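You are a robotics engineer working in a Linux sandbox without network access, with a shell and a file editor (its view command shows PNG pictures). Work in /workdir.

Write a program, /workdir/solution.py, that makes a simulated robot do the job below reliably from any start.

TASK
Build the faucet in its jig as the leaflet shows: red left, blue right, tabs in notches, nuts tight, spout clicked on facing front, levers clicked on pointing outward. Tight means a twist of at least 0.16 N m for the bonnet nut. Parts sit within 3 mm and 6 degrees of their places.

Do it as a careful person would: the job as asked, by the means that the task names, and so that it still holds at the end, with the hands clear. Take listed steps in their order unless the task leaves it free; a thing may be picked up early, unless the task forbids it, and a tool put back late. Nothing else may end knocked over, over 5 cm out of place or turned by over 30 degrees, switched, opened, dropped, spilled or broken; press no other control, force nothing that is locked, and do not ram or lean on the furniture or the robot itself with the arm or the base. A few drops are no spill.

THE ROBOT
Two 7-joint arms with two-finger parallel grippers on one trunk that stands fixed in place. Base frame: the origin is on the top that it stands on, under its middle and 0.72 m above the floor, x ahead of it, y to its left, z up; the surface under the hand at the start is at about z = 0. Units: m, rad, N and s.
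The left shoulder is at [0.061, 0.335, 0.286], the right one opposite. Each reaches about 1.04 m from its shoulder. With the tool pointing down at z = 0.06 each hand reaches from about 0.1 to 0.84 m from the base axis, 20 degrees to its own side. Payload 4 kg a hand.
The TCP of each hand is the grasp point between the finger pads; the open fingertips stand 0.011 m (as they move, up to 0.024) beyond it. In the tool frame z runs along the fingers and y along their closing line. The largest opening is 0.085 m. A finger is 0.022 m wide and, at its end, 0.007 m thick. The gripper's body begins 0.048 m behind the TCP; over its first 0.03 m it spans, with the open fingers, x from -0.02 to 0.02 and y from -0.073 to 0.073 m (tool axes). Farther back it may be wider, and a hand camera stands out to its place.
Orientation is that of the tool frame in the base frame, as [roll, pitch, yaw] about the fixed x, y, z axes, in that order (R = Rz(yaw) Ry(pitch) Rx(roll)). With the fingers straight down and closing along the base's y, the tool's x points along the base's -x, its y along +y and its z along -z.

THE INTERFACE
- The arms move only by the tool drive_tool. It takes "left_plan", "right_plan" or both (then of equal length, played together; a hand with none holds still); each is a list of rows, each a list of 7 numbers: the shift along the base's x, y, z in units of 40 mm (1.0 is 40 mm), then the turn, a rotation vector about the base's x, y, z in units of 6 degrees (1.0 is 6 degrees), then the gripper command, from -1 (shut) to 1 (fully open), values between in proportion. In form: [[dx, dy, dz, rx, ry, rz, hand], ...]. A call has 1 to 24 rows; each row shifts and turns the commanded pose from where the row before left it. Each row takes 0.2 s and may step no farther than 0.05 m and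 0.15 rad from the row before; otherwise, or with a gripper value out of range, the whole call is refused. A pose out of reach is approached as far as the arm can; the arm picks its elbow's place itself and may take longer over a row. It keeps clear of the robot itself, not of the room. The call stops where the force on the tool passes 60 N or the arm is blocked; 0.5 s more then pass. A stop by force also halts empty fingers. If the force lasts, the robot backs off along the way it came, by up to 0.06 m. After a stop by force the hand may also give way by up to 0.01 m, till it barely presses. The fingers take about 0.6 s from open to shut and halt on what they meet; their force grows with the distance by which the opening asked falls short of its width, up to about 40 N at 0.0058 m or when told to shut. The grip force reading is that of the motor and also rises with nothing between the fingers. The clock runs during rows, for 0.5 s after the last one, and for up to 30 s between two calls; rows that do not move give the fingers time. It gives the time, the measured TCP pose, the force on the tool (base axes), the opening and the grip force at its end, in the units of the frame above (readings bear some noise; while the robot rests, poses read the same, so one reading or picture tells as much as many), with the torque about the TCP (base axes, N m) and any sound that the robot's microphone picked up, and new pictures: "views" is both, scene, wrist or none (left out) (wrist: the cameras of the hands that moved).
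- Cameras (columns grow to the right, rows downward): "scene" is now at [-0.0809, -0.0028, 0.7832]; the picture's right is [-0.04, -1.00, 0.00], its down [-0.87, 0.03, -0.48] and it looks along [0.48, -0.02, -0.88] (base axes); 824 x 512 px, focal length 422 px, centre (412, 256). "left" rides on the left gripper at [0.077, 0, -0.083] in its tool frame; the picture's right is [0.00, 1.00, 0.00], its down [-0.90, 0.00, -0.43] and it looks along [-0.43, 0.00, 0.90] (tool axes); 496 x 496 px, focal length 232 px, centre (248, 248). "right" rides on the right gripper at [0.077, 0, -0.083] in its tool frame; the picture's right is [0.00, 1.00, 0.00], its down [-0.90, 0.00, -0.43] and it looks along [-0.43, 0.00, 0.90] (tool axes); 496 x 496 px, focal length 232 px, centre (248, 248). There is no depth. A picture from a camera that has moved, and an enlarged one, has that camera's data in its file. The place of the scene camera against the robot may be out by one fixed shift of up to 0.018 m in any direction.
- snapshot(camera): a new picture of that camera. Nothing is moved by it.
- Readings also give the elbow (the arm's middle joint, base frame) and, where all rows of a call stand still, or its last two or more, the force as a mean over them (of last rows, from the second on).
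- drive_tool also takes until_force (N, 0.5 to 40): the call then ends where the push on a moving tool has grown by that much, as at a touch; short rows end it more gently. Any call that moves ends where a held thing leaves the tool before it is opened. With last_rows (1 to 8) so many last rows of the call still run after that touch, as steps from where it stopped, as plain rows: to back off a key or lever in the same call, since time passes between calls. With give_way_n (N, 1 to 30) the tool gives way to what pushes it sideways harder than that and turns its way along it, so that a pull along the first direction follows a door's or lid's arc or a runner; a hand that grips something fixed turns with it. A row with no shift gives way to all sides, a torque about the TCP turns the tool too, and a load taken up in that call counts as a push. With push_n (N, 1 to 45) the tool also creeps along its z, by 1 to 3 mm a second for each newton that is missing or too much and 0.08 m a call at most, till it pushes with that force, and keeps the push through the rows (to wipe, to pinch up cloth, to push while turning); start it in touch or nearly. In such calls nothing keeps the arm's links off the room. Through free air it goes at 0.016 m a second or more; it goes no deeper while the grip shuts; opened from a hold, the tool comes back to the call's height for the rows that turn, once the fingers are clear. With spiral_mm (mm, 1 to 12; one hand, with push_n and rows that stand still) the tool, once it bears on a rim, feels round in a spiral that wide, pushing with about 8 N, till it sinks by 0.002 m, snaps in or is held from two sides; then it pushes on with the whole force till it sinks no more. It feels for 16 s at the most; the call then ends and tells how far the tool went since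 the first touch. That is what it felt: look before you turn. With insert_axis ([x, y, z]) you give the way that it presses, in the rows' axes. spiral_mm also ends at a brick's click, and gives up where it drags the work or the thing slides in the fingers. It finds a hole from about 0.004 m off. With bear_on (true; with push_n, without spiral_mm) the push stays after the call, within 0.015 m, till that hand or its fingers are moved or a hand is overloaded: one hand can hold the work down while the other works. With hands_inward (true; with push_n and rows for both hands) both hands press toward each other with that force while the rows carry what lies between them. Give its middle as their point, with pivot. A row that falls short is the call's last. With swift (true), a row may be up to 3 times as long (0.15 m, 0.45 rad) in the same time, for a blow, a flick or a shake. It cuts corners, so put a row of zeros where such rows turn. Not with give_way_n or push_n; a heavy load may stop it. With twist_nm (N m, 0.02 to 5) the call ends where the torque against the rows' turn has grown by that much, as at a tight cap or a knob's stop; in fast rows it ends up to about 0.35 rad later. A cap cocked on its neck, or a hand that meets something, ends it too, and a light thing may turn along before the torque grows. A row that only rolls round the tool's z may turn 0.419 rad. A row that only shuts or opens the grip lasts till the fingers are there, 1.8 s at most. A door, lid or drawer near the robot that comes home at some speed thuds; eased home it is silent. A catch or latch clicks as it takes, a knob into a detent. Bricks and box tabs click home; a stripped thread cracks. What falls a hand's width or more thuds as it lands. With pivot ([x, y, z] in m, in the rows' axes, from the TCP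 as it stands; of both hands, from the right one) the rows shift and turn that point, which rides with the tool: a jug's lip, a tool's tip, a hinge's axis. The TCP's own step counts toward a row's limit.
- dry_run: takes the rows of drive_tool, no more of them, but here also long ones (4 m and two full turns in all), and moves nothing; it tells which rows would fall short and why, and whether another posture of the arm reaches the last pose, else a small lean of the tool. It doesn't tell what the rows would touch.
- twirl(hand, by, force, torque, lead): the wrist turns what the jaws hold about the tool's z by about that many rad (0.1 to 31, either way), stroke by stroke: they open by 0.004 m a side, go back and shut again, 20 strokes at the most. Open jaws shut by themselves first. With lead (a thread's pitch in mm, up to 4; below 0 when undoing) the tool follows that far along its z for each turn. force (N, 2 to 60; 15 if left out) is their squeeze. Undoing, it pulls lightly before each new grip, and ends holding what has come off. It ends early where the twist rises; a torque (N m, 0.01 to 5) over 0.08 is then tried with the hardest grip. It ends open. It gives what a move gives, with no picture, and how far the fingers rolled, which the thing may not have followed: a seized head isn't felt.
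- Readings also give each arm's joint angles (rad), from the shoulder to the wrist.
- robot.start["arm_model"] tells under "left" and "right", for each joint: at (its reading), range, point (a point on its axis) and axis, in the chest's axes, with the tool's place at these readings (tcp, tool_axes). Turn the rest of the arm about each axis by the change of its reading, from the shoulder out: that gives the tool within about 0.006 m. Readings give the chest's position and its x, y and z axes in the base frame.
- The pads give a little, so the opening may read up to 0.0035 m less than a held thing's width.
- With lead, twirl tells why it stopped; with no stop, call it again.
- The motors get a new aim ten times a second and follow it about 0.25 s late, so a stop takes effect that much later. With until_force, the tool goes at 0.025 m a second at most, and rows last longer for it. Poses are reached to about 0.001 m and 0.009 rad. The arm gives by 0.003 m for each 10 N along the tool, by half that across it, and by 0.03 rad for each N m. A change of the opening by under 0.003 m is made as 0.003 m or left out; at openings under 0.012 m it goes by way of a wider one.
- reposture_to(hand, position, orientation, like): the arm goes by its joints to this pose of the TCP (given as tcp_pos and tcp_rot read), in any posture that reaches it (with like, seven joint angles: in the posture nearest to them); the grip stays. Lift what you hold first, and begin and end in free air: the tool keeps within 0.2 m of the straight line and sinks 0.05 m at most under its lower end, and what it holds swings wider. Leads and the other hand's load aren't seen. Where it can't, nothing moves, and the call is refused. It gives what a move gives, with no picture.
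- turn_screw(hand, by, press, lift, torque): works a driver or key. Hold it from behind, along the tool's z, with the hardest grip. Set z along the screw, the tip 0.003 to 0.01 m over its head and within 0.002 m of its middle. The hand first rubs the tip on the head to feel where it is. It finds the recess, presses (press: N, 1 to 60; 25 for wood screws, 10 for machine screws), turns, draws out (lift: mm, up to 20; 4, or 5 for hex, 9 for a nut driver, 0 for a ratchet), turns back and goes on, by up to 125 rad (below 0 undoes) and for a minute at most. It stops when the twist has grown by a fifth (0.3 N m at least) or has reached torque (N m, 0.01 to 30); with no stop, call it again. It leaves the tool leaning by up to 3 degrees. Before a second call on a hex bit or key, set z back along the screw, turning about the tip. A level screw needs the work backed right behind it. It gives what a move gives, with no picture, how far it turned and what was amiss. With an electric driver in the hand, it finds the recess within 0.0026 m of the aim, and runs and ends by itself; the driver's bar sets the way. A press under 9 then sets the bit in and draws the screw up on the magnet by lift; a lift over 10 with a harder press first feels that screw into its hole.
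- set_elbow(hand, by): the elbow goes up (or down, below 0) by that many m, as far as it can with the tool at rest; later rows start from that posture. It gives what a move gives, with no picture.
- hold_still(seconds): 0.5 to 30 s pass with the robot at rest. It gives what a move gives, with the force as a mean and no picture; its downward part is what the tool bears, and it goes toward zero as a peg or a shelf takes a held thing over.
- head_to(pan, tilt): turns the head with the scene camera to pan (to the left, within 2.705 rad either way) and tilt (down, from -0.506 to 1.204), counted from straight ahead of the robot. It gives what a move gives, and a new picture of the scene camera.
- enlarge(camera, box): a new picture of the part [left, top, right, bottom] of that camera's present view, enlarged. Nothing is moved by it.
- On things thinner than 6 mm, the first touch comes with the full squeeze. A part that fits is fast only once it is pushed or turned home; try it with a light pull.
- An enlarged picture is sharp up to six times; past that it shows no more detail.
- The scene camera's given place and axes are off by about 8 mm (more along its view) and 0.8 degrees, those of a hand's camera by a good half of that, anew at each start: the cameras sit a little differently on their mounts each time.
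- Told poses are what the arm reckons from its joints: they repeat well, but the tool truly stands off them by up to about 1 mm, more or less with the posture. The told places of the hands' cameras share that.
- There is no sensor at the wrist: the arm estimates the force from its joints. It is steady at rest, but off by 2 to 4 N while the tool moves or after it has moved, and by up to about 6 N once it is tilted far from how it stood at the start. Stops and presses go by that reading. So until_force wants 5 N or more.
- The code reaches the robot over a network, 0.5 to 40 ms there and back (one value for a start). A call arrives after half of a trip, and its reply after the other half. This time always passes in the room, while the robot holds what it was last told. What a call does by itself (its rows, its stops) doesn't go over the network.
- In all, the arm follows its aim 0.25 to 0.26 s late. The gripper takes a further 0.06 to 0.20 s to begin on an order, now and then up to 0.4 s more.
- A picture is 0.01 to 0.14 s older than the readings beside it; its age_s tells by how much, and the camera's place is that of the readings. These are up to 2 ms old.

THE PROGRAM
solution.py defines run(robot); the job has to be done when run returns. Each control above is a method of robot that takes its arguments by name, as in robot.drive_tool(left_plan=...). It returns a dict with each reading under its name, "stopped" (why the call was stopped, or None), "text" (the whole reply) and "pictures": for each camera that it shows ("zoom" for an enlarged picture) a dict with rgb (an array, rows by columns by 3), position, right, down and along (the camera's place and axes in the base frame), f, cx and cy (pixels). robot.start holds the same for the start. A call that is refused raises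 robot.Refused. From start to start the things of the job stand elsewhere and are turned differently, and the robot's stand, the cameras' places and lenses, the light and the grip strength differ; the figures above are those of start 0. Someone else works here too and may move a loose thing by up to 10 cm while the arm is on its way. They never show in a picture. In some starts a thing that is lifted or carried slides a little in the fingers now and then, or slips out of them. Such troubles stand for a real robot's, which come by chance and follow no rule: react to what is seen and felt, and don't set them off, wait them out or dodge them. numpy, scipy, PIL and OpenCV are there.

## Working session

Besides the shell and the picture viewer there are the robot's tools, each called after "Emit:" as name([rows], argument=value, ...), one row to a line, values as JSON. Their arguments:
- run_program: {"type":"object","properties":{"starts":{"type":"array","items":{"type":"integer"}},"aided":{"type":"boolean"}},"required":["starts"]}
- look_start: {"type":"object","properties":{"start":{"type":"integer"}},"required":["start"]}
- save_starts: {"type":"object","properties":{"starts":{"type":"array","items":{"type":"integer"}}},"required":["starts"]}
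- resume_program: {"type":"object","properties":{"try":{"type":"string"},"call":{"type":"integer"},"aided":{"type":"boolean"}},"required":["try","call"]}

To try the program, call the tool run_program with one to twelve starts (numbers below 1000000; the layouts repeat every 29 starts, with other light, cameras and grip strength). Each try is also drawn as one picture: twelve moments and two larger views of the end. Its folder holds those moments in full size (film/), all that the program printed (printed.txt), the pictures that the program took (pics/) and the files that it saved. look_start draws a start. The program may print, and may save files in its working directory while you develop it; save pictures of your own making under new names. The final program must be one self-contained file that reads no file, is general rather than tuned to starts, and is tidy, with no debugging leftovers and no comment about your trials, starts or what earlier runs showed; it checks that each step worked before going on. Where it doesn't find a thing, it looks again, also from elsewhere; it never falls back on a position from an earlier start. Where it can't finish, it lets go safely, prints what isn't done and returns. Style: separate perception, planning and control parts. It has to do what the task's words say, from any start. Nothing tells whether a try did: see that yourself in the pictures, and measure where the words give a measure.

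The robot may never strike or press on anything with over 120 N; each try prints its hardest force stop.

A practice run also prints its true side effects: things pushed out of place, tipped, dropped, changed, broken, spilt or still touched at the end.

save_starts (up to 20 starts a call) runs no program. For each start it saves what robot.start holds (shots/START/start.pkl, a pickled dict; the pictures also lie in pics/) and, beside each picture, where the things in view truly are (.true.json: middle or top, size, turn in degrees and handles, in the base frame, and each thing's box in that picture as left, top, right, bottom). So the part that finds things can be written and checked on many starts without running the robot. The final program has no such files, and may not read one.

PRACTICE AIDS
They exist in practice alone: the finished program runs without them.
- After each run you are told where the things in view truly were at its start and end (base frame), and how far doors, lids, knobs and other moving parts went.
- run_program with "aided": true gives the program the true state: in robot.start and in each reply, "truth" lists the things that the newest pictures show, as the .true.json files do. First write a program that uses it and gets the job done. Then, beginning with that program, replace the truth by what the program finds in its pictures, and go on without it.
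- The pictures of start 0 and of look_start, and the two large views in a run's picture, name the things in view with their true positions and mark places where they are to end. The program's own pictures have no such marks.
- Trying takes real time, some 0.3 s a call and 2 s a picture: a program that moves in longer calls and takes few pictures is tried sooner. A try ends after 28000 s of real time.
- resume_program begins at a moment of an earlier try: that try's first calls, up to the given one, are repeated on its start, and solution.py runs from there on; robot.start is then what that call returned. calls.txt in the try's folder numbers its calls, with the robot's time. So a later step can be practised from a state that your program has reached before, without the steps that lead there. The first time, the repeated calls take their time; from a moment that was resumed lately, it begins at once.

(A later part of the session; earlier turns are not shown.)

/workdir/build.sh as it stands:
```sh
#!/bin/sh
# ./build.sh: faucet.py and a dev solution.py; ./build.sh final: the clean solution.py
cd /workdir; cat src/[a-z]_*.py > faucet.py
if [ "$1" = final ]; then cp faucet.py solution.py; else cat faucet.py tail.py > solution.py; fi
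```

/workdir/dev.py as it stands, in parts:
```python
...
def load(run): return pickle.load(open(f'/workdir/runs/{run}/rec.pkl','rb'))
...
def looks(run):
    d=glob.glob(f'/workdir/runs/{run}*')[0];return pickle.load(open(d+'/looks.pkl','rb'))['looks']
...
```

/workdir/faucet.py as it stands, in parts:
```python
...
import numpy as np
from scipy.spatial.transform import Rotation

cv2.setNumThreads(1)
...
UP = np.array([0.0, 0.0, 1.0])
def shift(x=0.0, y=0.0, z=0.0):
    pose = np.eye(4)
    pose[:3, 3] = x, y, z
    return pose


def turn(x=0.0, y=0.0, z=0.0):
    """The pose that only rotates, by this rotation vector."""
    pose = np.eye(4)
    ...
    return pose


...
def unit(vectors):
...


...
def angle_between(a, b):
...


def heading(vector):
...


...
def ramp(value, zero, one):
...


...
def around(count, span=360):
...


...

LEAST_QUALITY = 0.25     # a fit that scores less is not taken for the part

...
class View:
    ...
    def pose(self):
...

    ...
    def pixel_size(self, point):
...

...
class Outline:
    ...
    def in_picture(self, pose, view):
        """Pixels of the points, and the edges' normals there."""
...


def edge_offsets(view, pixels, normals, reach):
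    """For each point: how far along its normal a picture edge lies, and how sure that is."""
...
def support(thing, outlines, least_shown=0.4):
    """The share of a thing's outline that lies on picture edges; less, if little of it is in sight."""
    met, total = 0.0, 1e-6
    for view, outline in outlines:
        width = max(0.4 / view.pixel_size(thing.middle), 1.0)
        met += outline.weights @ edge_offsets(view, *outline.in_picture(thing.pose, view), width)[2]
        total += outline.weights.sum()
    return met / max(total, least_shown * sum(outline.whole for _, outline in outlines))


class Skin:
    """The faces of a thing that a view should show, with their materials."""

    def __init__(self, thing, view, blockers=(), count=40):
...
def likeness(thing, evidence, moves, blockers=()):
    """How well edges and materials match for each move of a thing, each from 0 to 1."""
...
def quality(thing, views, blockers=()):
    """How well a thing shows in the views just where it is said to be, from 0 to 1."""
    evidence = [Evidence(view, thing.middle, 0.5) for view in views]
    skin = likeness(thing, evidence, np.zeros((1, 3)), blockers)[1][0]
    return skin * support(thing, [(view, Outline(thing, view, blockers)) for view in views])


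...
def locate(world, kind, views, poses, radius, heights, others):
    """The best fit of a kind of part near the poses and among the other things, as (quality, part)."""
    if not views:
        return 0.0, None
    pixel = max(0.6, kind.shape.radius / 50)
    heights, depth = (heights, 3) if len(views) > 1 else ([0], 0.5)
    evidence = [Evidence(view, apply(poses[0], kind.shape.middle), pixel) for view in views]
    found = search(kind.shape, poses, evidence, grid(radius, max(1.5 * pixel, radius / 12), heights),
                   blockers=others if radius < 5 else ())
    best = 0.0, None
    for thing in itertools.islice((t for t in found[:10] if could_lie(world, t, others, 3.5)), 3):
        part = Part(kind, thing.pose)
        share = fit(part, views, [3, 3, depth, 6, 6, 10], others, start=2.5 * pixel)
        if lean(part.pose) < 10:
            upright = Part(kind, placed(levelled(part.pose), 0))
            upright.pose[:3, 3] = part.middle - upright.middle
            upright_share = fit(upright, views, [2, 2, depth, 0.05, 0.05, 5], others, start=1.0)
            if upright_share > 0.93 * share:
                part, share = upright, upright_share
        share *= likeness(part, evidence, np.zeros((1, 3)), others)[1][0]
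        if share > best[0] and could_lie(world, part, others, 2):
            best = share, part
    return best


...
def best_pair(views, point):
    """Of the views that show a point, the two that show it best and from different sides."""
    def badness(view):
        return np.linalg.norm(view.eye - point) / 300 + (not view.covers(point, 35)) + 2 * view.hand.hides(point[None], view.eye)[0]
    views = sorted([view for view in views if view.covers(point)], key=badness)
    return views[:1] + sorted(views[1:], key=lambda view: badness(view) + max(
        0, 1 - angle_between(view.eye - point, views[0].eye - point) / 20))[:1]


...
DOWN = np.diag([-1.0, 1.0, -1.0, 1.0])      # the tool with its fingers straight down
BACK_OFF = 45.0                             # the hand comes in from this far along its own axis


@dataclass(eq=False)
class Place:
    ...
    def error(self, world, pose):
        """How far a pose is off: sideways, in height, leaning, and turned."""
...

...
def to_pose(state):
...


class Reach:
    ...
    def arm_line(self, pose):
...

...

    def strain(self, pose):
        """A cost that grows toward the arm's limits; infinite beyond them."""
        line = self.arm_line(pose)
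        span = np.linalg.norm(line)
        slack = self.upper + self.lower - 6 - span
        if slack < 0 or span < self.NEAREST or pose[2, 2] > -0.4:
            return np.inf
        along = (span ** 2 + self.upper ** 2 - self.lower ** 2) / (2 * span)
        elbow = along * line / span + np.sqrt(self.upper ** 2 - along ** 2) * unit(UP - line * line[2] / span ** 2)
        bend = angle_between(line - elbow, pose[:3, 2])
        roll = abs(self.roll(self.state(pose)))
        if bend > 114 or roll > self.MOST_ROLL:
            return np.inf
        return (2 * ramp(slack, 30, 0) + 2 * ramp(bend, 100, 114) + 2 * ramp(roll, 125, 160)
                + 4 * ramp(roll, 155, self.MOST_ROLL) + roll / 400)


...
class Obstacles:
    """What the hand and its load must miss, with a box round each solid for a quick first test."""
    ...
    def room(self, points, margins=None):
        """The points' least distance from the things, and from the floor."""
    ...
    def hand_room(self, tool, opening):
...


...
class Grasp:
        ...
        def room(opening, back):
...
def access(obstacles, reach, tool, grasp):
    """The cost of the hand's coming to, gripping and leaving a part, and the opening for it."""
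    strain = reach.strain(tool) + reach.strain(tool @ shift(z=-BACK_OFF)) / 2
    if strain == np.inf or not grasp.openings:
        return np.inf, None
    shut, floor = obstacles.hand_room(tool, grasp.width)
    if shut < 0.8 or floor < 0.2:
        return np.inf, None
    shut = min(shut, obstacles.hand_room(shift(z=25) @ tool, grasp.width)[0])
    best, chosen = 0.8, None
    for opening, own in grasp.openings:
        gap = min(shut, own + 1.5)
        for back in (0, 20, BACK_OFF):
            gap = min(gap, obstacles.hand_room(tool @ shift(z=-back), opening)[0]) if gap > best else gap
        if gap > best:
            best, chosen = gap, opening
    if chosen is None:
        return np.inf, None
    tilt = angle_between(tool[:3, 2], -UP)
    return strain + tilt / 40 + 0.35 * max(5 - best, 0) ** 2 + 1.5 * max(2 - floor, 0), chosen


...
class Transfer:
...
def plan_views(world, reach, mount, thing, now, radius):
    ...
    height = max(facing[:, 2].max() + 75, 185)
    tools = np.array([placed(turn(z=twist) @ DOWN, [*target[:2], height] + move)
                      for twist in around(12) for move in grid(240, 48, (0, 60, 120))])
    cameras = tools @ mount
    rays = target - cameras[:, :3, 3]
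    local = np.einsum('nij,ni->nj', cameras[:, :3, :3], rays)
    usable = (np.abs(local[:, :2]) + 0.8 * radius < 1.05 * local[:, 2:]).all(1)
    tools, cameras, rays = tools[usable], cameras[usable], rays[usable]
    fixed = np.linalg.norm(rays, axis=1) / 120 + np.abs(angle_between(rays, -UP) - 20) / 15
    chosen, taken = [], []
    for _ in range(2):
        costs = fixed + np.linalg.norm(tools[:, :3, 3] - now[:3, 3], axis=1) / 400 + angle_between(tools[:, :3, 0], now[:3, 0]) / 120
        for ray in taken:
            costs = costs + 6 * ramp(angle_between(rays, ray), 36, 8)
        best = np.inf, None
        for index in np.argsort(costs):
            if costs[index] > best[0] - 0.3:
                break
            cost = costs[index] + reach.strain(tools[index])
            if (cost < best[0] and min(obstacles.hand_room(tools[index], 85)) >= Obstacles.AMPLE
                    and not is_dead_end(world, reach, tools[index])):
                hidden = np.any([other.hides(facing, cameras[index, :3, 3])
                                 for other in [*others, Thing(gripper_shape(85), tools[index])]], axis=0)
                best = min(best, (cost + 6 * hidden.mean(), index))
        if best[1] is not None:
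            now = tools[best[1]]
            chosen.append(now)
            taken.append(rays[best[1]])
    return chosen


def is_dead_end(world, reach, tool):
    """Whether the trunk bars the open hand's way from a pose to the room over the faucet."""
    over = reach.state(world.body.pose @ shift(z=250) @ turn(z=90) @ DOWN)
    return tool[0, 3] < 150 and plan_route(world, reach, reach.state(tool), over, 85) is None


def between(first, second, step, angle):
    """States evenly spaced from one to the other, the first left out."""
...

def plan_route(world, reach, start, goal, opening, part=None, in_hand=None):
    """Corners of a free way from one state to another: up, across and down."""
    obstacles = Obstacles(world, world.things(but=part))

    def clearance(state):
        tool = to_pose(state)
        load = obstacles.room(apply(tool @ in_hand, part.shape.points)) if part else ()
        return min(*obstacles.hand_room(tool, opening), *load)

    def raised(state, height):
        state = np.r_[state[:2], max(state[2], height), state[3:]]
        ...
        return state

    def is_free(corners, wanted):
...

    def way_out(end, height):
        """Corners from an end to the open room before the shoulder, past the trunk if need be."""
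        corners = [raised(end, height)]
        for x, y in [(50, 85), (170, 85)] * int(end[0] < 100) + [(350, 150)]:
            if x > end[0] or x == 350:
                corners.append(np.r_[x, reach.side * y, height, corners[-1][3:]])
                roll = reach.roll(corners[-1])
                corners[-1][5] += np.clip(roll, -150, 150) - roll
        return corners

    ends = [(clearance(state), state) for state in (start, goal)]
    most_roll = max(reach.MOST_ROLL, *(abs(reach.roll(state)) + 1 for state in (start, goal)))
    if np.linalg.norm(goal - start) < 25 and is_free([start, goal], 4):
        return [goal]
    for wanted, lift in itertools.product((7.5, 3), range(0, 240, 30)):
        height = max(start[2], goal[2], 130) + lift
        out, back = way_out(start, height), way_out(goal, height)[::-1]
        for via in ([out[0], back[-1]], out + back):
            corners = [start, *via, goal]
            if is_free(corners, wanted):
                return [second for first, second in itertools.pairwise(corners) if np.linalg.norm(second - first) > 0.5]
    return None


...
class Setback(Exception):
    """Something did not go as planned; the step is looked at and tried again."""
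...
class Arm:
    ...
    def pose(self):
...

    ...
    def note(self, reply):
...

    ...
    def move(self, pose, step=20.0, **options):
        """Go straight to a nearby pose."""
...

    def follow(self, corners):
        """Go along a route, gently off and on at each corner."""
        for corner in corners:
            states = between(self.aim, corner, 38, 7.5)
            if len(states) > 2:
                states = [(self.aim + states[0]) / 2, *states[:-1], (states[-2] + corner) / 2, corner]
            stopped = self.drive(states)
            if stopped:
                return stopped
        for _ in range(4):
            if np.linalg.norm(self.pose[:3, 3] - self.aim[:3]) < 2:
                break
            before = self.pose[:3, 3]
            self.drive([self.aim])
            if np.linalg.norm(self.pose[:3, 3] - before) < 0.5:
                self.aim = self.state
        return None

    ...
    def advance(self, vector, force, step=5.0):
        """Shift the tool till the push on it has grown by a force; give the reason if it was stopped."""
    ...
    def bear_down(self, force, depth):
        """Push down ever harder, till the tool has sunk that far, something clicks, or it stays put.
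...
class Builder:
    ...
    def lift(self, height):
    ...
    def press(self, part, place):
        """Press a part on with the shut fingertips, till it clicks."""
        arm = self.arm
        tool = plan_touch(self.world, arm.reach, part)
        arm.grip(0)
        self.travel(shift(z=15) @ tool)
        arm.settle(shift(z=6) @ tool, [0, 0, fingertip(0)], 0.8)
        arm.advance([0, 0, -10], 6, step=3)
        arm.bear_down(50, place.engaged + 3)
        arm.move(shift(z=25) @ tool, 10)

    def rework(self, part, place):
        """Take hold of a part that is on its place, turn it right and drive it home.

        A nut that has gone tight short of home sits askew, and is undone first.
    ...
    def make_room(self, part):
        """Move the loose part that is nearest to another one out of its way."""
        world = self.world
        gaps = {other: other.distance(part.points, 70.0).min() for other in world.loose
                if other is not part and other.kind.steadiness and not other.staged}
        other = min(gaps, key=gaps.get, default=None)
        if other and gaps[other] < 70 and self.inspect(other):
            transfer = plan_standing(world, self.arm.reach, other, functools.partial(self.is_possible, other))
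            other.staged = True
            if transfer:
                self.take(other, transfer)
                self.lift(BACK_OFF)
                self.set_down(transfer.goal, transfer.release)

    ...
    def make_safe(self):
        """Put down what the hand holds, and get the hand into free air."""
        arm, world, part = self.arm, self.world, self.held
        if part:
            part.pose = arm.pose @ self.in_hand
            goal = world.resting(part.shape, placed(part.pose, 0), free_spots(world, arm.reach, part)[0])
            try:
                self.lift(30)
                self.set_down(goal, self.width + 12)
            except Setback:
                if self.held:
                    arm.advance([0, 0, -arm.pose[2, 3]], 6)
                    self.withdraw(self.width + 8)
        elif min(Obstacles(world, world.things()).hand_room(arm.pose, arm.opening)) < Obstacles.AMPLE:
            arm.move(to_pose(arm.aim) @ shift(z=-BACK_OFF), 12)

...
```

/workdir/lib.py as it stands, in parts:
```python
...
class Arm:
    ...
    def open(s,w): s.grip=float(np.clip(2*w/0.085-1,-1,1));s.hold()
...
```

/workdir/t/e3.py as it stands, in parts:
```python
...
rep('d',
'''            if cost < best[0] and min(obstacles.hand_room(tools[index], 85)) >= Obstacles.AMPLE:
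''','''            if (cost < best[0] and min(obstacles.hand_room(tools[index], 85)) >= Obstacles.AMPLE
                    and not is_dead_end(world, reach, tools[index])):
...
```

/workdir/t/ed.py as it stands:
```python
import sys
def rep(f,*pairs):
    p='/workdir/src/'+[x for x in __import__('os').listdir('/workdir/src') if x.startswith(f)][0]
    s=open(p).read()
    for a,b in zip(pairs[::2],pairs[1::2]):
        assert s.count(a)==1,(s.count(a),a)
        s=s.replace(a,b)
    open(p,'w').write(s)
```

```bash
cd /workdir && export OPENBLAS_NUM_THREADS=1 PYTHONPATH=$PYTHONPATH:/workdir; cat > t/yaws.py <<'E'
import pickle, sys, glob, numpy as np
for run in sys.argv[1:]:
    d = glob.glob('/workdir/runs/'+run+'*')[0]
    L = pickle.load(open(d+'/looks.pkl','rb'))['looks']
    print('==', d)
    last = {}
    for i,z in enumerate(L):
        for t in z['truth'] or []:
            n = t['name']
            if n in ('red valve cartridge','blue valve cartridge','red dot lever','blue dot lever','faucet body') and t['centre'][2]>0.05 and t['centre'][2]<0.135:
                v = (round(t['yaw']), round(t['tilt']), round(t['centre'][2]*1000))
                if last.get(n)!=v: print(i, z['tag'][-3:], n, t['yaw'], t['tilt'], np.round(np.array(t['centre'])*1000,1))
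                last[n]=v
E
python t/yaws.py 023_start24 023_start48 | cut -c1-150
```

```text
== /workdir/runs/023_start24
0 ['learn_kit', 'wide_views', 'views_from'] faucet body 0.0 0 [380. -62.  60.]
17 ['fetch', 'set_down', 'look_in_hand'] red valve cartridge 89.0 5 [ 469. -207.   55.]
21 ['fetch', 'insert', 'look_in_hand'] red valve cartridge 179.0 1 [328. -62. 132.]
22 ['examine', 'close_views', 'views_from'] red valve cartridge 178.0 0 [329. -62.  94.]
27 ['fetch', 'set_down', 'look_in_hand'] blue valve cartridge 29.0 1 [ 470. -208.   54.]
31 ['fetch', 'insert', 'look_in_hand'] blue valve cartridge 1.0 0 [432. -63. 131.]
32 ['examine', 'close_views', 'views_from'] blue valve cartridge 1.0 0 [431. -62.  94.]
54 ['examine', 'close_views', 'views_from'] faucet body 1.0 0 [380. -62.  60.]
62 ['examine', 'close_views', 'views_from'] faucet body 0.0 0 [379. -62.  60.]
101 ['examine', 'close_views', 'views_from'] red dot lever -5.0 6 [304. -60. 124.]
103 ['examine', 'close_views', 'views_from'] red dot lever -4.0 0 [305. -61. 125.]
109 ['examine', 'close_views', 'views_from'] blue dot lever 0.0 0 [455. -62. 126.]
111 ['examine', 'close_views', 'views_from'] blue dot lever 0.0 0 [454. -63. 125.]
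== /workdir/runs/023_start48
0 ['learn_kit', 'wide_views', 'views_from'] faucet body -180.0 0 [420.  62.  60.]
13 ['fetch', 'insert', 'look_in_hand'] red valve cartridge 180.0 1 [471.  62. 132.]
14 ['examine', 'close_views', 'views_from'] red valve cartridge 180.0 0 [471.  62.  94.]
19 ['fetch', 'set_down', 'look_in_hand'] blue valve cartridge -120.0 2 [480. 206.  57.]
23 ['fetch', 'insert', 'look_in_hand'] blue valve cartridge -180.0 0 [369.  63. 131.]
24 ['examine', 'close_views', 'views_from'] blue valve cartridge -180.0 0 [369.  62.  94.]
24 ['examine', 'close_views', 'views_from'] faucet body 180.0 0 [420.  63.  60.]
42 ['examine', 'close_views', 'views_from'] red valve cartridge -180.0 0 [471.  62.  94.]
42 ['examine', 'close_views', 'views_from'] blue valve cartridge -179.0 0 [369.  61.  94.]
42 ['examine', 'close_views', 'views_from'] faucet body -179.0 0 [419.  62.  60.]
93 ['examine', 'close_views', 'views_from'] red dot lever -176.0 4 [495.  64. 125.]
95 ['examine', 'close_views', 'views_from'] red dot lever -176.0 0 [494.  64. 125.]
101 ['examine', 'close_views', 'views_from'] blue dot lever -180.0 0 [344.  61. 126.]
103 ['examine', 'close_views', 'views_from'] blue dot lever -180.0 0 [344.  61. 125.]
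```

```bash
cd /workdir && cat runs/025_start0/printed.txt | cut -c1-400 | head -50; cat t/t_route.py; cat dev.py
```

```text
from dev import *
rng=np.random.default_rng(0)
for run,s in (('022_start7',7),('022_start3',3)):
    L=pickle.load(open(f'runs/{run}/looks.pkl','rb'))['looks'];z=L[20];w=lworld(z);r=lreach(z,s)
    ob=Obstacles(w,w.things());n=bad=0;t=time.time()
    home=r.state(w.body.pose@shift(z=200)@turn(z=90)@DOWN)
    while n<150:
        sw=rng.normal(0,18,2)*(rng.random()<.5)
        st=np.r_[rng.uniform(-150,250) if n%2 else rng.uniform(-150,850),rng.uniform(-300,300),rng.choice([80,185,245,305]),sw,rng.uniform(0,360)];T=to_pose(st)
        if r.strain(T)==np.inf or min(ob.hand_room(T,85))<8: continue
        n+=1;st=r.state(T)
        if plan_route(w,r,st,home,85) is None: bad+=1;print(s,st,round(r.roll(st)),round(np.linalg.norm(r.arm_line(T))))
    print(bad,n,time.time()-t)
import sys,pickle,time;sys.path.insert(0,'/workdir')
from faucet import *
from show import sheet
np.set_printoptions(precision=2,suppress=True,linewidth=170)
def load(run): return pickle.load(open(f'/workdir/runs/{run}/rec.pkl','rb'))
def mkview(z,lens):
    hand=None
    if 'tp' in z:
        T=np.eye(4);T[:3,:3]=z['tR'];T[:3,3]=z['tp']*1000;hand=Thing(gripper_shape(round(z.get('opening',.085)*1000)),T)
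    return View(z,lens,hand)
def overlay(view,things,blockers=(),S=1,col=(0,255,0),crop=None):
    im=cv2.resize(view.rgb,None,fx=S,fy=S,interpolation=cv2.INTER_CUBIC)
    for t in things:
        o=Outline(t,view,[b for b in blockers if b is not t],count=int(500*S))
        for u in view.project(apply(t.pose,o.points)):
            cv2.circle(im,tuple(np.round(((u+.5)*S-.5)*16).astype(int)),8,col,-1,cv2.LINE_AA,4)
    if crop is not None:
        u=(view.project(crop[0])*S).astype(int);h=int(crop[1]/view.pixel_size(crop[0])*S)
        im=np.pad(im,((h,h),(h,h),(0,0)))[max(u[1],0):u[1]+2*h,max(u[0],0):u[0]+2*h]
    return im
KINDS=make_kinds()
NAME={'red valve cartridge':'red cartridge','blue valve cartridge':'blue cartridge','packing ring':'ring','bonnet nut':'nut','handle bell':'bell','spout collar':'collar','lift rod':'rod','gooseneck spout':'spout','red dot lever':'red lever','blue dot lever':'blue lever'}
YAW0={'red cartridge':90,'blue cartridge':90,'spout':-90,'red lever':180}
def terr(name,thing,t):
    per={'nut':60,'cartridge':180,'lever':360,'spout':360}.get(name.split()[-1]);tilt=angle_between(thing.pose[:3,2],UP)
    yaw=wrap(heading(thing.pose[:3,0])-t['yaw']-YAW0.get(name,0),per) if per and t['tilt']<45 else 0
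    return np.r_[thing.middle-np.array(t['centre'])*1000,tilt-t['tilt'],yaw]
def tpose(name,t):
    P=turn(z=t['yaw']+YAW0.get(name,0));return placed(P,np.array(t['centre'])*1000-apply(P,KINDS[name].shape.middle))
def gains(views,board):
    c=[]
    for v in views:
        P=apply(board.pose,np.array(list(itertools.product(range(-300,301,20),range(-120,121,20),[12.]))));P=P[v.covers(P)]
        c.append(sample(v.rgb,v.project(P)[None])[0])
    c=np.concatenate(c).astype(float);m=np.median(c/c.mean(1,keepdims=True),0);return (1/m).astype('f4'),np.median(c,0)
import glob
def looks(run):
    d=glob.glob(f'/workdir/runs/{run}*')[0];return pickle.load(open(d+'/looks.pkl','rb'))['looks']
def lview(z,like=None):
    like=like or z
    v=View.__new__(View);v.rgb=cv2.imdecode(z['png'],1);v.told,v.focal,v.centre=z['told'],z['focal'],z['centre']
    v.lens=Lens();v.lens.offset,v.lens.gains=like['offset'],like['gains'];v.hand=Thing(gripper_shape(round(z['opening'])),z['tool']);return v
def lworld(z):
    w=World();w.put_board(z['board']);w.body.pose=z['body']
    w.loose=[Part(KINDS[n],p) for n,p in z['loose']];w.mounted=[Part(KINDS[n],p) for n,p in z['mounted']];return w
def held(z): return Part(KINDS[z['held'][0]],z['tool']@z['held'][1])
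def lreach(z,s=1): return Reach(pickle.load(open(f'/workdir/shots/{s%29}/start.pkl','rb')),z['hand'])
def truth_of(z,name,near):
    T=[t for t in z['truth'] if NAME.get(t['name'])==name];return min(T,key=lambda t:np.linalg.norm(np.array(t['centre'])*1000-near))
```

```bash
cd /workdir && cat t/t_score.py; cat t/stat.py; cat t/t_exam.py; cat t_plan.py; ls runs/023_start32; head -c 1500 runs/023_start32/calls.txt
```

```text
# records features of all fitted candidates
import faucet
from dev import *
REC=[];CTX={}
def feats(part,views,others):
    ms=[];ws=[];mn=[];gm=[];wh=0
    for v in views:
        o=Outline(part,v,others);wh+=o.whole
        if len(o.points)<3: continue
        px,n=o.in_picture(part.pose,v);s=edge_offsets(v,px,n,max(0.4/v.pixel_size(part.middle),1))[2]
        A=(n.T*o.weights)@n+np.eye(2)*1e-3;B=(n.T*o.weights*s)@n
        e=np.sort(np.linalg.eigvals(np.linalg.solve(A,B)).real);ws.append(o.weights.sum());ms.append(o.weights@s/ws[-1]);mn.append(e[0]);gm.append(np.sqrt(max(e[0]*e[1],0)))
    if not ws: return 0,0,0,0
    ws=np.array(ws);d=max(ws.sum(),.4*wh);return ws@ms/d,ws@mn/d,ws@gm/d,len(ws)
_loc=faucet.locate
def loc(w,kind,views,poses,radius,heights,others):
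    sh,p=_loc(w,kind,views,poses,radius,heights,others)
    if p is not None:
        T=[t for t in CTX['truth'] if NAME.get(t['name'])==kind.name]
        e=min((terr(kind.name,p,t) for t in T),key=lambda e:np.linalg.norm(e[:3])) if T else np.ones(5)*99
        near=min([(np.linalg.norm(np.array(t['centre'])*1000-p.middle),NAME[t['name']]) for t in CTX['truth'] if t['name'] in NAME])
        skin=likeness(p,[Evidence(v,p.middle,max(.6,kind.shape.radius/50)) for v in views],np.zeros((1,3)),others)[1][0]
        REC.append(dict(run=CTX['run'],ctx=CTX['c'],kind=kind.name,f=feats(p,views,others),skin=skin,err=e,near=near,local=apply(inverse(w.board.pose),p.middle),lean=lean(p.pose)))
    return sh,p
faucet.locate=loc
for d in sys.argv[2:]:
    L=pickle.load(open(d+'/looks.pkl','rb'))['looks'];CTX['run']=d
    z=L[10];w=lworld(z);w.loose=[];V=[lview(x,z) for x in L[:6]]
    CTX['truth']=list({(t['name'],tuple(t['centre'])):t for x in L[:10] for t in x['truth']}.values());CTX['c']='wide'
    wanted=[p.kind for p in leaflet_places(KINDS)];w.loose=faucet.spot_parts(w,V,wanted)
    CTX['c']='extra'
    faucet.spot_parts(w,V,[KINDS[n] for n in ('collar','bell','rod','red lever','ring','nut')],True)
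    CTX['c']='close'
    for i,z in enumerate(L[:-1]):
        if 'inspect' in z['tag'] and 'inspect' in L[i+1]['tag'] and 'inspect' not in L[i-1]['tag']:
            w=lworld(z);CTX['truth']=L[i+1]['truth'];views=[lview(z),lview(L[i+1])]
            if not w.loose: continue
            part=min(w.loose,key=lambda p:np.linalg.norm(views[0].project(p.middle)-np.array(views[0].rgb.shape[:2])/2)+np.linalg.norm(views[1].project(p.middle)-np.array(views[1].rgb.shape[:2])/2));k=part.kind
            if len(z['filled'])>6 and '022' in d: break
            loc(w,k,views,[part.pose]+[placed(p,part.middle-p[:3,:3]@k.shape.middle) for p in k.rests],9,np.arange(-12,13,2.4),w.things(but=part))
    pickle.dump(REC,open(sys.argv[1],'wb'))
import re,glob,sys,collections,numpy as np
D=collections.defaultdict(lambda:[[],[]])
for f in sorted(glob.glob(f'runs/{sys.argv[1]}*/log.txt')):
    ctx=None
    for l in open(f):
        m=re.match(r'\s*\d+\s+(inspect|examine|spot_parts|take|survey|look_on)\s*$',l)
        if m: ctx=m.group(1)
        m=re.search(r'<locate ([a-z ]+) ([\d.]+) .*ERR\[(.*?)\]',l)
        if m and ctx:
            e=np.array(m.group(3).split(),float)
            good=np.linalg.norm(e[:3])<(3 if ctx!='spot_parts' else 8) and abs(e[3])<12
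            D[ctx,m.group(1).split()[-1]][not good].append(float(m.group(2)))
for k in sorted(D):
    g,b=map(sorted,D[k]);print(k,len(g),'good low',g[:5],'med',g[len(g)//2] if g else None,'| bad',len(b),'high',b[-5:])
# scores of examine for present and absent parts, from recorded examine views
from dev import *
import collections
places=leaflet_places(KINDS)
S=collections.defaultdict(list)
for run in sys.argv[1:]:
    L=pickle.load(open(f'runs/{run}/looks.pkl','rb'))['looks'];done=set()
    for i,z in enumerate(L[:-2]):
        if 'examine' in z['tag'] and 'examine' in L[i+1]['tag'] and len(z['filled']) not in done and len(z['filled'])>=int(__import__('os').environ.get('FROM',0)):
            k=len(z['filled']);done.add(k);w=lworld(z);views=[lview(z),lview(L[i+1])]
            pl=places[k];cand=[p for p in w.loose if p.kind is pl.kind];part=min(cand,key=lambda p:pl.error(w,p.pose)[0])
            refit_body(w,views,but=part)
            def ex(part,place,highest):
                home=place.nearest(w,part.pose)
                spins=(-14,-7,0,7,14) if place.period else around(5,60) if place.finish=='screw' else (0,)
                sh,seen=max((locate(w,part.kind,views,[shift(z=h)@home@turn(z=s) for s in spins],3,np.arange(-1.5,6.1,1.5),w.things(but=part)) for h in np.arange(0,highest,7.5)),key=lambda f:f[0])
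                return sh,(np.array(place.error(w,seen.pose)) if seen else None),seen
            t=time.time();a=ex(part,pl,pl.engaged);t=time.time()-t
            out=f'{run[4:]} {pl.name}: {a[0]:.2f} {a[1]} {t:.1f}s'
            if k+1<len(places):
                part.pose=pl.nearest(w,part.pose);w.loose.remove(part);w.mounted.append(part)
                n=places[k+1];b=ex(Part(n.kind,n.poses(w)[0]),n,n.entry);out+=f' | absent {n.name} {b[0]:.2f} {b[1]}'
            print(out,flush=True)
from dev import *
import json
LOC=pickle.load(open('loc.pkl','rb'))
def layout(s):
    T={}
    for c in ['scene','left','right']:
        for x in json.load(open(f'shots/{s}/pics/000_{c}.true.json'))['things']: T[x['name'],tuple(x['centre'])]=x
    T=list(T.values());b=[t for t in T if 'board' in t['name']][0]
    w=World();w.put_board(shift(b['centre'][0]*1000,b['centre'][1]*1000)@turn(z=b['yaw']))
    for t in T:
        n=NAME.get(t['name'])
        if not n: continue
        k=KINDS[n];c=np.array(t['centre'])*1000;loc=apply(inverse(w.board.pose),c)
        if t['tilt']<1: P=tpose(n,t);P[2,3]=round(t['foot_top_z'][0]*1000)
        else:
            if 'lever' in n: A=turn(z=t['yaw']+YAW0.get(n,0))@turn(y=t['tilt'])
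            elif 'cart' in n: A=turn(z=t['yaw']+90)@turn(y=90)@turn(z=90)
            else: A=w.board.pose@turn(z=-90 if loc[1]<-135 else 180)@turn(y=t['tilt'])
            P=placed(A,0);P=placed(P,c-apply(P,k.shape.middle))
        for o in LOC:
            if o[0]==s%29 and o[2]==n and o[4]['tilt']>3 and np.linalg.norm(np.array(o[4]['centre'])*1000-c)<3: P=o[3]
        w.loose.append(Part(k,P))
    return w
if __name__=='__main__':
  for s in map(int,sys.argv[1:]):
    w=layout(s);st=pickle.load(open(f'shots/{s}/start.pkl','rb'));reach=Reach(st,'left' if w.body.pose[1,1]<0 else 'right');out=[];t0=time.time()
    for place in leaflet_places(KINDS):
        c=[p for p in w.loose if p.kind is place.kind]
        if not c: out.append(place.name+' unseen');continue
        part=min(c,key=lambda p:np.linalg.norm(p.middle-(w.body.pose@place.home)[:3,3]));o=''
        for k in range(4):
            tr,m=plan_step(w,reach,part,place)
            if tr is None: o+=' NONE';break
            if not m or tr.cost>4 or k: o+=f" {'M' if m else 'S'}{tr.cost:.0f}/p{angle_between(tr.grasp.pose[:3,2],-UP):.0f}/t{angle_between((part.pose@tr.grasp.pose)[:3,2],-UP):.0f}/g{(tr.opening-tr.grasp.width)/2:.0f},{(tr.release-tr.grasp.width)/2:.0f}"
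            part.pose=tr.goal;part.staged=True
            if m: break
        part.pose=w.body.pose@place.home;w.loose.remove(part);w.mounted.append(part)
        if o: out.append(place.name+o)
    print(s,round(time.time()-t0),'; '.join(out),flush=True)
calls.txt
film
film.png
log.txt
looks.pkl
pics
printed.txt
solution.py
1 1.6 s drive_tool
2 4.1 s drive_tool
3 5.6 s drive_tool
4 8.7 s drive_tool
5 9.8 s head_to
6 15.9 s drive_tool
7 19.2 s drive_tool
8 20.8 s drive_tool
9 20.8 s enlarge
10 22.3 s drive_tool
11 22.3 s enlarge
12 23.9 s drive_tool
13 23.9 s enlarge
14 25.4 s drive_tool
15 25.4 s enlarge
16 26.9 s drive_tool
17 26.9 s enlarge
18 28.0 s drive_tool
19 28.7 s drive_tool
20 28.7 s enlarge
21 31.6 s drive_tool
22 32.5 s drive_tool
23 32.5 s enlarge
24 37.9 s drive_tool
25 41.6 s drive_tool
26 42.5 s drive_tool
27 42.5 s enlarge
28 45.8 s drive_tool
29 45.8 s enlarge
30 49.8 s drive_tool
31 49.8 s enlarge
32 67.3 s drive_tool
33 68.0 s drive_tool
34 68.0 s enlarge
35 69.9 s drive_tool
36 69.9 s enlarge
37 71.4 s dry_run
38 72.7 s drive_tool
39 75.1 s drive_tool
40 76.0 s drive_tool
41 76.0 s enlarge
42 78.4 s drive_tool
43 79.1 s drive_tool
44 79.8 s drive_tool
45 81.0 s drive_tool
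46 82.1 s drive_tool
47 83.2 s drive_tool
48 84.1 s drive_tool
49 86.0 s drive_tool
50 86.0 s enlarge
51 86.9 s drive_tool
52 87.6 s drive_tool
53 88.3 s drive_tool
54 89.9 s drive_tool
55 90.6 s drive_tool
56 91.3 s drive_tool
57 92.1 s drive_tool
58 92.8 s drive_tool
59 93.5 s drive_tool
60 94.2 s drive_tool
61 94.9 s drive_tool
62 95.6 s drive_tool
63 96.3 s drive_tool
64 97.1 s drive_tool
65 98.0 s drive_tool
66 98.9 s drive_tool
67 100.2 s drive_tool
68 104.2 s drive_tool
69 105.7 s drive_tool
70 106.8 s drive_tool
71 106.8 s enlarge
72 108.8 s drive_tool
73 108.8 s enlarge
74 111.2 s drive_tool
75 111
```

```bash
cd /workdir && cat runs/025_start0/log.txt | cut -c1-260 | head -60; grep -n "blocked\|SETBACK" runs/023_start32/log.txt | cut -c1-220 | head -8;  grep -n "blocked\|SETBACK" runs/023_start15/log.txt | cut -c1-220 | head -8; ls t/
```

```text
   5 . head_to {'pan': 0, 'tilt': 1.05} t 9.1 [ 350.1 -400.   399.9] F [-0.5  1.2  0.1] w 85.1 None 
   5 <find_board 0.65 [397.7   7.9   0.    0.    0.2] 
   5 EL start [ 350.  -399.7  399.9    0.2   -0.1   -0.2] elbow [  41.  -457.9  686. ] q [ -92.6   18.7 -102.6   90.2   18.1   93.7  170.4]
  10 EL  [ 420.2  -59.8  299.3   -0.3    0.2 -179.8] elbow [ 235.1 -303.9  668.2] q [ 10.7  25.4 -40.5  81.8  16.5  79.3 -51.5]
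  12 EL  [ 649.7  -59.9  299.9   -0.1    0.  -180.1] elbow [ 393.1 -213.9  516.1] q [ 20.2  57.3 -31.4  18.3  27.4 106.8 -30.1]
  15 EL  [650.6 -60.5 199.4  -0.1   0.  -90.1] elbow [ 411.1 -264.1  509. ] q [ 11.9  58.6 -44.3  41.3  36.7  89.3  50.6]
  17 EL  [ 420.2  -60.2  200.1   -0.2   -0.4 -119.8] elbow [ 277.  -305.   646.1] q [  8.4  31.9 -44.1  94.1  24.6  64.    1. ]
  21 EL  [ 420.5  -59.6  199.6    0.2   -0.  -260.1] elbow [ 218.9 -244.1  666. ] q [  30.3   25.5   -9.2   94.8    4.4   59.9 -120.8]
  27 EL  [420.4 -60.1 199.8   0.3   0.  -20.2] elbow [ 346.1 -355.1  593.9] q [ -3.1  43.8 -70.1  93.7  42.6  73.3  85.1]
  30 EL  [ 250.3 -100.4  199.8   -0.1   -0.2 -120. ] elbow [ 151. -332.  697.] q [  3.5  13.2 -54.7 119.9  13.7  53.2  -5.6]
  31 EL  [ 185.5 -169.4  184.5    0.1   -0.1 -119.8] elbow [  16.1 -332.   704. ] q [ -8.1  -5.1 -54.3 135.   -5.5  48.   17.7]
  32 EL  [ 120.4 -130.   184.7   -0.1   -0.2 -119.8] elbow [   2. -333.  703.] q [ -6.2  -7.  -70.7 134.   -8.5  48.6   1.5]
  33 EL  [  72.2 -110.3  184.5   -0.1   -0.2 -119.8] elbow [ -15.  -331.1  700. ] q [ -7.7  -9.2 -83.  132.5 -11.9  49.3  -7.1]
  34 EL  [  39.8 -109.8  184.4   -0.    -0.3 -119.8] elbow [ -36.9 -338.9  694.9] q [ -1.  -12.4 -81.9 132.4 -15.6  50.4 -10.4]
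  36 EL  [ 185.5 -170.1  184.8    0.     0.  -119.8] elbow [  21.8 -337.   704.9] q [ -1.3  -4.5 -48.4 135.1  -4.5  48.   16.3]
  39 EL  [ 421.   -59.9  300.1   -0.1    0.3 -180. ] elbow [ 227.9 -297.8  671. ] q [ 12.9  24.4 -36.3  81.7  14.4  78.8 -49.6]
  42 EL  [ 201.5  -60.3  199.5   -0.     0.  -209.9] elbow [ 125.9 -297.9  700.1] q [  30.8   10.5  -35.8  119.3    7.8   52.4 -100.8]
  43 EL  [ 121.1  -60.5  199.    -0.1   -0.1 -209.8] elbow [ 100.2 -305.9  704.2] q [  39.9    6.9  -40.3  123.5    5.7   51.5 -113.4]
  47 EL  [ 420.7  -61.1  300.     0.1    0.1 -179.9] elbow [ 222.9 -298.   672. ] q [ 13.4  23.7 -34.8  82.3  13.4  78.1 -48.7]
  48 . set_elbow {'by': 0.1} t 83.1 [420.3 -60.3 299.7] F [-0.1  1.7  0.7] w 85.1 None ['right hand out of reach, approached as far as the arm can: row 1']
  48 EL set 0.1 [ 420.3  -60.3  299.7    0.1   -0.  -180. ] elbow [ 203.1 -278.2  678.1] q [ 22.1  21.5 -21.3  82.7   7.7  77.1 -43.7]
  49 EL  [ 420.4  -60.4  299.7    0.1   -0.  -180. ] elbow [ 203.1 -278.2  678.1] q [ 22.1  21.5 -21.3  82.7   7.8  77.1 -43.7]
  52 EL  [ 184.3 -170.6  184.4   -0.1   -0.4 -120.4] elbow [  29.9 -346.2  704.9] q [ 17.1  -4.1 -32.4 135.7  -2.4  47.7  11.8]
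  54 EL  [  71.3 -110.2  184.8    0.2   -0.1 -120. ] elbow [  54.  -343.   705.9] q [ 30.9  -0.8 -54.  132.9  -0.8  47.4 -24.3]
  56 EL  [ 184.5 -170.9  184.5    0.4    0.3 -120.1] elbow [  30.  -346.   705.2] q [ 17.2  -4.1 -31.1 135.7  -3.5  47.7  14. ]
  59 EL  [ 420.5  -60.   300.     0.2    0.2 -180.2] elbow [ 202.9 -276.1  677.8] q [ 22.8  21.5 -20.2  82.6   7.2  77.2 -43.5]
  60 . set_elbow {'by': -0.05} t 99.3 [420.4 -60.4 299.8] F [-0.2  2.2  0.6] w 85.1 None 
  60 EL set -0.05 [ 420.4  -60.4  299.8   -0.1   -0.1 -180.1] elbow [ 300.9 -350.1  630.1] q [ -2.4  35.8 -70.3  81.7  33.7  85.6 -66.8]
  61 EL  [ 420.2  -60.3  300.    -0.2   -0.1 -180.1] elbow [ 300.9 -350.1  631. ] q [ -2.4  35.8 -70.2  81.7  33.6  85.6 -66.8]
  64 EL  [ 184.8 -170.7  185.1   -0.1   -0.2 -120.4] elbow [ 261.1 -438.1  640.1] q [ -24.9   33.6 -107.1  134.9   37.    62.   -45.3]
  66 EL  [  71.2 -110.2  185.3   -0.2   -0.3 -120. ] elbow [ 184.1 -329.   687.8] q [  6.1  17.9 -94.9 132.3  23.3  51.9 -56.2]
  68 EL  [ 184.7 -170.7  184.9    0.1    0.2 -119.9] elbow [ 263.1 -440.1  638.1] q [ -25.    34.  -107.2  134.9   37.1   62.   -44.8]
  71 EL  [ 419.9  -60.5  299.3    0.1   -0.1 -180. ] elbow [ 299.2 -349.8  631.8] q [ -2.6  35.5 -69.8  82.   33.1  85.  -66.3]
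  72 . set_elbow {'by': -0.1} t 114.8 [419.9 -60.1 299.4] F [0.7 1.9 0.6] w 85.1 None 
  72 EL set -0.1 [ 419.9  -60.1  299.4    0.1   -0.2 -179.9] elbow [ 401.9 -364.   529. ] q [  -3.6   55.5 -101.1   82.    56.5  103.6  -85.9]
  73 EL  [ 419.9  -60.2  299.7    0.1   -0.2 -180. ] elbow [ 401.  -364.   530.1] q [  -3.6   55.4 -101.    81.9   56.4  103.5  -85.9]
  76 EL  [ 184.9 -170.4  184.4    0.3   -0.4 -120.1] elbow [ 410. -388.  512.] q [  -7.1   58.2 -120.5  135.4   47.8   85.9  -75.7]
  78 EL  [  71.2 -110.   184.7    0.1   -0.3 -120.2] elbow [ 332.  -250.   597.2] q [  19.2   43.2 -108.   132.7   44.1   70.4  -91.6]
  80 EL  [ 184.8 -170.7  184.4    0.4    0.  -120.2] elbow [ 410.  -391.1  510.9] q [  -7.5   58.4 -120.4  135.3   47.7   85.7  -75.3]
  83 EL  [ 420.1  -59.9  299.7   -0.2   -0.1 -180.1] elbow [ 390.9 -364.9  543.1] q [ -3.9  53.1 -97.7  81.6  54.  101.3 -84. ]
  83 RSS 149
  83 END cpu 1.13 wait 144.35 real 145.13
445: 412    . drive_tool {} t 763.3 [ 72.  169.4 184.8] F [-0.3 -0.9 -0.2] w 85.2 stopped in row 6 (left hand): the arm was blocked (forearm on somethin 
446: 412    SETBACK inspect the hand was stopped on its way: stopped in row 6 (left hand): the arm was blocked (forearm on something outside); the commanded pose is now the measured one
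449: 413    . drive_tool {} t 765.0 [ 62.  168.7 185.2] F [ 0.  -0.8  0.1] w 85.2 stopped in row 1 (left hand): the arm was blocked (forearm on somethin 
450: 413    SETBACK inspect the hand was stopped on its way: stopped in row 1 (left hand): the arm was blocked (forearm on something outside); the commanded pose is now the measured one
453: 414    . drive_tool {} t 766.0 [ 52.  169.  185.6] F [ 0.  -0.6  0.1] w 85.2 stopped in row 1 (left hand): the arm was blocked (forearm on somethin 
454: 414    SETBACK inspect the hand was stopped on its way: stopped in row 1 (left hand): the arm was blocked (forearm on something outside); the commanded pose is now the measured one
457: 415    . drive_tool {} t 766.9 [ 48.8 169.  186.2] F [ 1.  -0.3 -0.6] w 85.2 stopped in row 1 (left hand): the arm was blocked (forearm on somethin 
458: 415    SETBACK inspect the hand was stopped on its way: stopped in row 1 (left hand): the arm was blocked (forearm on something outside); the commanded pose is now the measured one
375: 352    . drive_tool {} t 669.7 [ 77.1 168.  185.5] F [ 0.1 -0.4 -0.2] w 85.3 stopped in row 8 (left hand): the arm was blocked (upper arm on someth 
376: 352    SETBACK inspect the hand was stopped on its way: stopped in row 8 (left hand): the arm was blocked (upper arm on something outside); the commanded pose is now the measured one
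379: 353    . drive_tool {} t 671.4 [ 80.9 164.5 187.2] F [-2.5 -1.5  0.8] w 85.3 stopped in row 1 (left hand): the arm was blocked (upper arm on someth 
380: 353    SETBACK inspect the hand was stopped on its way: stopped in row 1 (left hand): the arm was blocked (upper arm on something outside); the commanded pose is now the measured one
383: 354    . drive_tool {} t 673.2 [ 77.4 161.9 187.8] F [-2.4 -1.2 -1. ] w 85.3 stopped in row 1 (left hand): the arm was blocked (upper arm on someth 
384: 354    SETBACK inspect the hand was stopped on its way: stopped in row 1 (left hand): the arm was blocked (upper arm on something outside); the commanded pose is now the measured one
387: 355    . drive_tool {} t 674.1 [ 65.8 160.5 188.8] F [-1.7  0.1 -0.9] w 85.3 stopped in row 1 (left hand): the arm was blocked (upper arm on someth 
388: 355    SETBACK inspect the hand was stopped on its way: stopped in row 1 (left hand): the arm was blocked (upper arm on something outside); the commanded pose is now the measured one
a.py
cart0.npy
e1.py
e2.py
e3.py
ed.py
mon.txt
o1
p1.txt
rec1.pkl
rec2.pkl
src_020
src_022
stat.py
t_exam.py
t_route.py
t_score.py
yaws.py
```

```bash
cd /workdir && cp -r src t/src_023 && cat > t/e4.py <<'E'
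from ed import rep
rep('a', "from scipy.spatial.transform import Rotation\n", "from scipy.sparse.csgraph import dijkstra\nfrom scipy.spatial.transform import Rotation\n")
# ---- score
rep('c', '''    """The share of a thing's outline that lies on picture edges; less, if little of it is in sight."""
    met, total = 0.0, 1e-6
    for view, outline in outlines:
        width = max(0.4 / view.pixel_size(thing.middle), 1.0)
        met += outline.weights @ edge_offsets(view, *outline.in_picture(thing.pose, view), width)[2]
        total += outline.weights.sum()
''', '''    """The share of a thing's outline that lies on picture edges; less, if little of it is in sight.

    The direction in which the share is least counts, so that a long straight edge fools nothing.
    """
    met, total, angles = 0.0, 1e-6, np.radians(around(12, 180))
    for view, outline in outlines:
        pixels, normals = outline.in_picture(thing.pose, view)
        votes = edge_offsets(view, pixels, normals, max(0.4 / view.pixel_size(thing.middle), 1.0))[2]
        facing = outline.weights[:, None] * (normals @ [np.cos(angles), np.sin(angles)]) ** 2
        met += outline.weights.sum() * np.min(votes @ facing / (facing.sum(0) + 1e-3))
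        total += outline.weights.sum()
''')
rep('c', "    return skin * support(thing,", "    return np.sqrt(skin) * support(thing,")
rep('c', "        share *= likeness(part, evidence, np.zeros((1, 3)), others)[1][0]\n", "        share *= np.sqrt(likeness(part, evidence, np.zeros((1, 3)), others)[1][0])\n")
rep('c', "LEAST_QUALITY = 0.25 ", "LEAST_QUALITY = 0.28 ")

# ---- routes
rep('d', '''    def way_out(end, height):
        """Corners from an end to the open room before the shoulder, past the trunk if need be."""
        corners = [raised(end, height)]
        for x, y in [(50, 85), (170, 85)] * int(end[0] < 100) + [(350, 150)]:
            if x > end[0] or x == 350:
                corners.append(np.r_[x, reach.side * y, height, corners[-1][3:]])
                roll = reach.roll(corners[-1])
                corners[-1][5] += np.clip(roll, -150, 150) - roll
        return corners

''', '''    def ways(wanted):
        heights = max(start[2], goal[2], 130) + np.arange(0, 240, 30)
        for height in heights:
            yield [start, raised(start, height), raised(goal, height), goal]
        stations = [raised(end, end[2] + lift) for end in (start, goal) for lift in (30, 70, 120)]
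        stations += [state for state in scattered_states(reach, start, goal) if clearance(state) >= wanted]
        yield shortest_way([start, goal, *stations], lambda leg: is_free(leg, wanted))

''')
rep('d', '''    for wanted, lift in itertools.product((7.5, 3), range(0, 240, 30)):
        height = max(start[2], goal[2], 130) + lift
        out, back = way_out(start, height), way_out(goal, height)[::-1]
        for via in ([out[0], back[-1]], out + back):
            corners = [start, *via, goal]
            if is_free(corners, wanted):
                return [second for first, second in itertools.pairwise(corners) if np.linalg.norm(second - first) > 0.5]
    return None''', '''    for wanted in (7.5, 3):
        for corners in ways(wanted):
            if corners and is_free(corners, wanted):
                return [to for from_, to in itertools.pairwise(corners) if np.linalg.norm(to - from_) > 0.5]
    return None''')
rep('d', '''def plan_route(world, reach, start, goal, opening, part=None, in_hand=None):
    """Corners of a free way from one state to another: up, across and down."""
''', '''def scattered_states(reach, *ends):
    """States within reach, strewn round the ends of a route and over the room before the shoulder."""
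    random, states = np.random.default_rng(0), []
    for end in ends:
        spreads = np.repeat([0.4, 1.0], 30)[:, None] * [80, 80, 40, 0, 0, 30]
        states += list(end + [0, 0, 30, 0, 0, 0] + random.normal(0, spreads))
    for x, y, z, roll in random.uniform([0, 0, 150, -150], [450, 260, 320, 150], (60, 4)):
        state = np.array([x, reach.side * y, z, 0, 0, 0])
        states.append(state + np.r_[np.zeros(5), roll - reach.roll(state)])
    return [state for state in states if reach.strain(to_pose(state)) < np.inf]


def shortest_way(states, is_free):
    """Corners from the first state to the second by way of the others. Legs are tested as they come up."""
    lengths = np.linalg.norm(np.array(states)[:, None] - states, axis=2) + 20
    tested = set()
    while True:
        following, way = dijkstra(lengths, indices=1, return_predecessors=True)[1], [0]
        if following[0] < 0:
            return None
        while way[-1] != 1:
            way.append(following[way[-1]])
        for first, second in itertools.pairwise(way):
            if (first, second) not in tested and not is_free([states[first], states[second]]):
                lengths[first, second] = lengths[second, first] = np.inf
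                break
            tested.add((first, second))
        else:
            return [states[index] for index in way]


def plan_route(world, reach, start, goal, opening, part=None, in_hand=None):
    """Corners of a free way from one state to another: up, across and down, or else by a detour."""
''')
rep('d', '''def is_dead_end(world, reach, tool):
    """Whether the trunk bars the open hand's way from a pose to the room over the faucet."""
    over = reach.state(world.body.pose @ shift(z=250) @ turn(z=90) @ DOWN)
    return tool[0, 3] < 150 and plan_route(world, reach, reach.state(tool), over, 85) is None


''', '')
rep('d', '''            if (cost < best[0] and min(obstacles.hand_room(tools[index], 85)) >= Obstacles.AMPLE
                    and not is_dead_end(world, reach, tools[index])):
''', '''            if cost < best[0] and min(obstacles.hand_room(tools[index], 85)) >= Obstacles.AMPLE:
''')
rep('d', '''    fixed = np.linalg.norm(rays, axis=1) / 120 + np.abs(angle_between(rays, -UP) - 20) / 15
''', '''    fixed = (np.linalg.norm(rays, axis=1) / 120 + np.abs(angle_between(rays, -UP) - 20) / 15
             + 2 * ramp(tools[:, 0, 3], 200, 50))
''')
rep('d', '''        if slack < 0 or span < self.NEAREST or pose[2, 2] > -0.4:
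''', '''        behind = pose[0, 3] < (-100 if self.side * pose[1, 3] > 30 else 50)
        if slack < 0 or span < self.NEAREST or pose[2, 2] > -0.4 or behind:
''')
rep('d', '''    def strain(self, pose):
''', '''    def swivel(self, pose, elbow):
        """How far the elbow has swung outward from its highest place."""
        outward = self.side * unit(np.cross(UP, self.arm_line(pose)))
        upward = self.side * np.cross(unit(self.arm_line(pose)), outward)
        return heading(np.array([upward, outward]) @ (elbow - self.shoulder))

    def strain(self, pose):
''')
rep('d', "BACK_OFF = 45.0                             # the hand comes in from this far along its own axis\n",
 "BACK_OFF = 45.0                             # the hand comes in from this far along its own axis\nLIFT = 30.0                                 # and takes a part straight up by this much\n")
rep('d', "obstacles.hand_room(shift(z=25) @ tool, grasp.width)", "obstacles.hand_room(shift(z=LIFT) @ tool, grasp.width)")

# ---- control
rep('e', '''    def follow(self, corners):
        """Go along a route, gently off and on at each corner."""
        for corner in corners:
''', '''    def mind_elbow(self):
        """Bring the elbow back up if it has wandered, lest it swing out into the room."""
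        if not -14 < self.reach.swivel(self.pose, np.multiply(self.reply[self.hand + '_elbow'], 1000)) < 35:
            self.note(self.robot.set_elbow(hand=self.hand, by=0.2))
            self.aim = self.state

    def follow(self, corners):
        """Go along a route, gently off and on at each corner."""
        for corner in corners:
            self.mind_elbow()
''')
rep('e', "        self.lift(BACK_OFF)\n        if not mounts", "        self.lift(LIFT)\n        if not mounts")
rep('e', "                self.lift(BACK_OFF)\n", "                self.lift(LIFT)\n")
rep('e', "                self.lift(30)\n", "                self.lift(LIFT)\n")
rep('e', '''        """Press a part on with the shut fingertips, till it clicks."""
''', '''        """Turn a part right under the shut fingertips, and press it on till it clicks."""
''')
rep('e', '''        arm.advance([0, 0, -10], 6, step=3)
        arm.bear_down(50, place.engaged + 3)
''', '''        arm.advance([0, 0, -10], 6, step=3)
        turned, touching = place.error(self.world, part.pose)[3], shift(z=-2) @ to_pose(arm.aim)
        if abs(turned) > 1.5:
            arm.move(touching)
            arm.move(touching @ turn(z=turned))
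        arm.bear_down(50, place.engaged + 3)
''')
rep('e', '''        if not views:
            raise Setback('there is no way to a viewpoint')
        return views
''', '''        return views
''')
E
cd t && python e4.py && cd .. && ./build.sh && export OPENBLAS_NUM_THREADS=1 PYTHONPATH=$PYTHONPATH:/workdir && python t/t_route.py; nproc
```

```text
0 150 2.275508403778076
0 150 2.54648756980896
2
```

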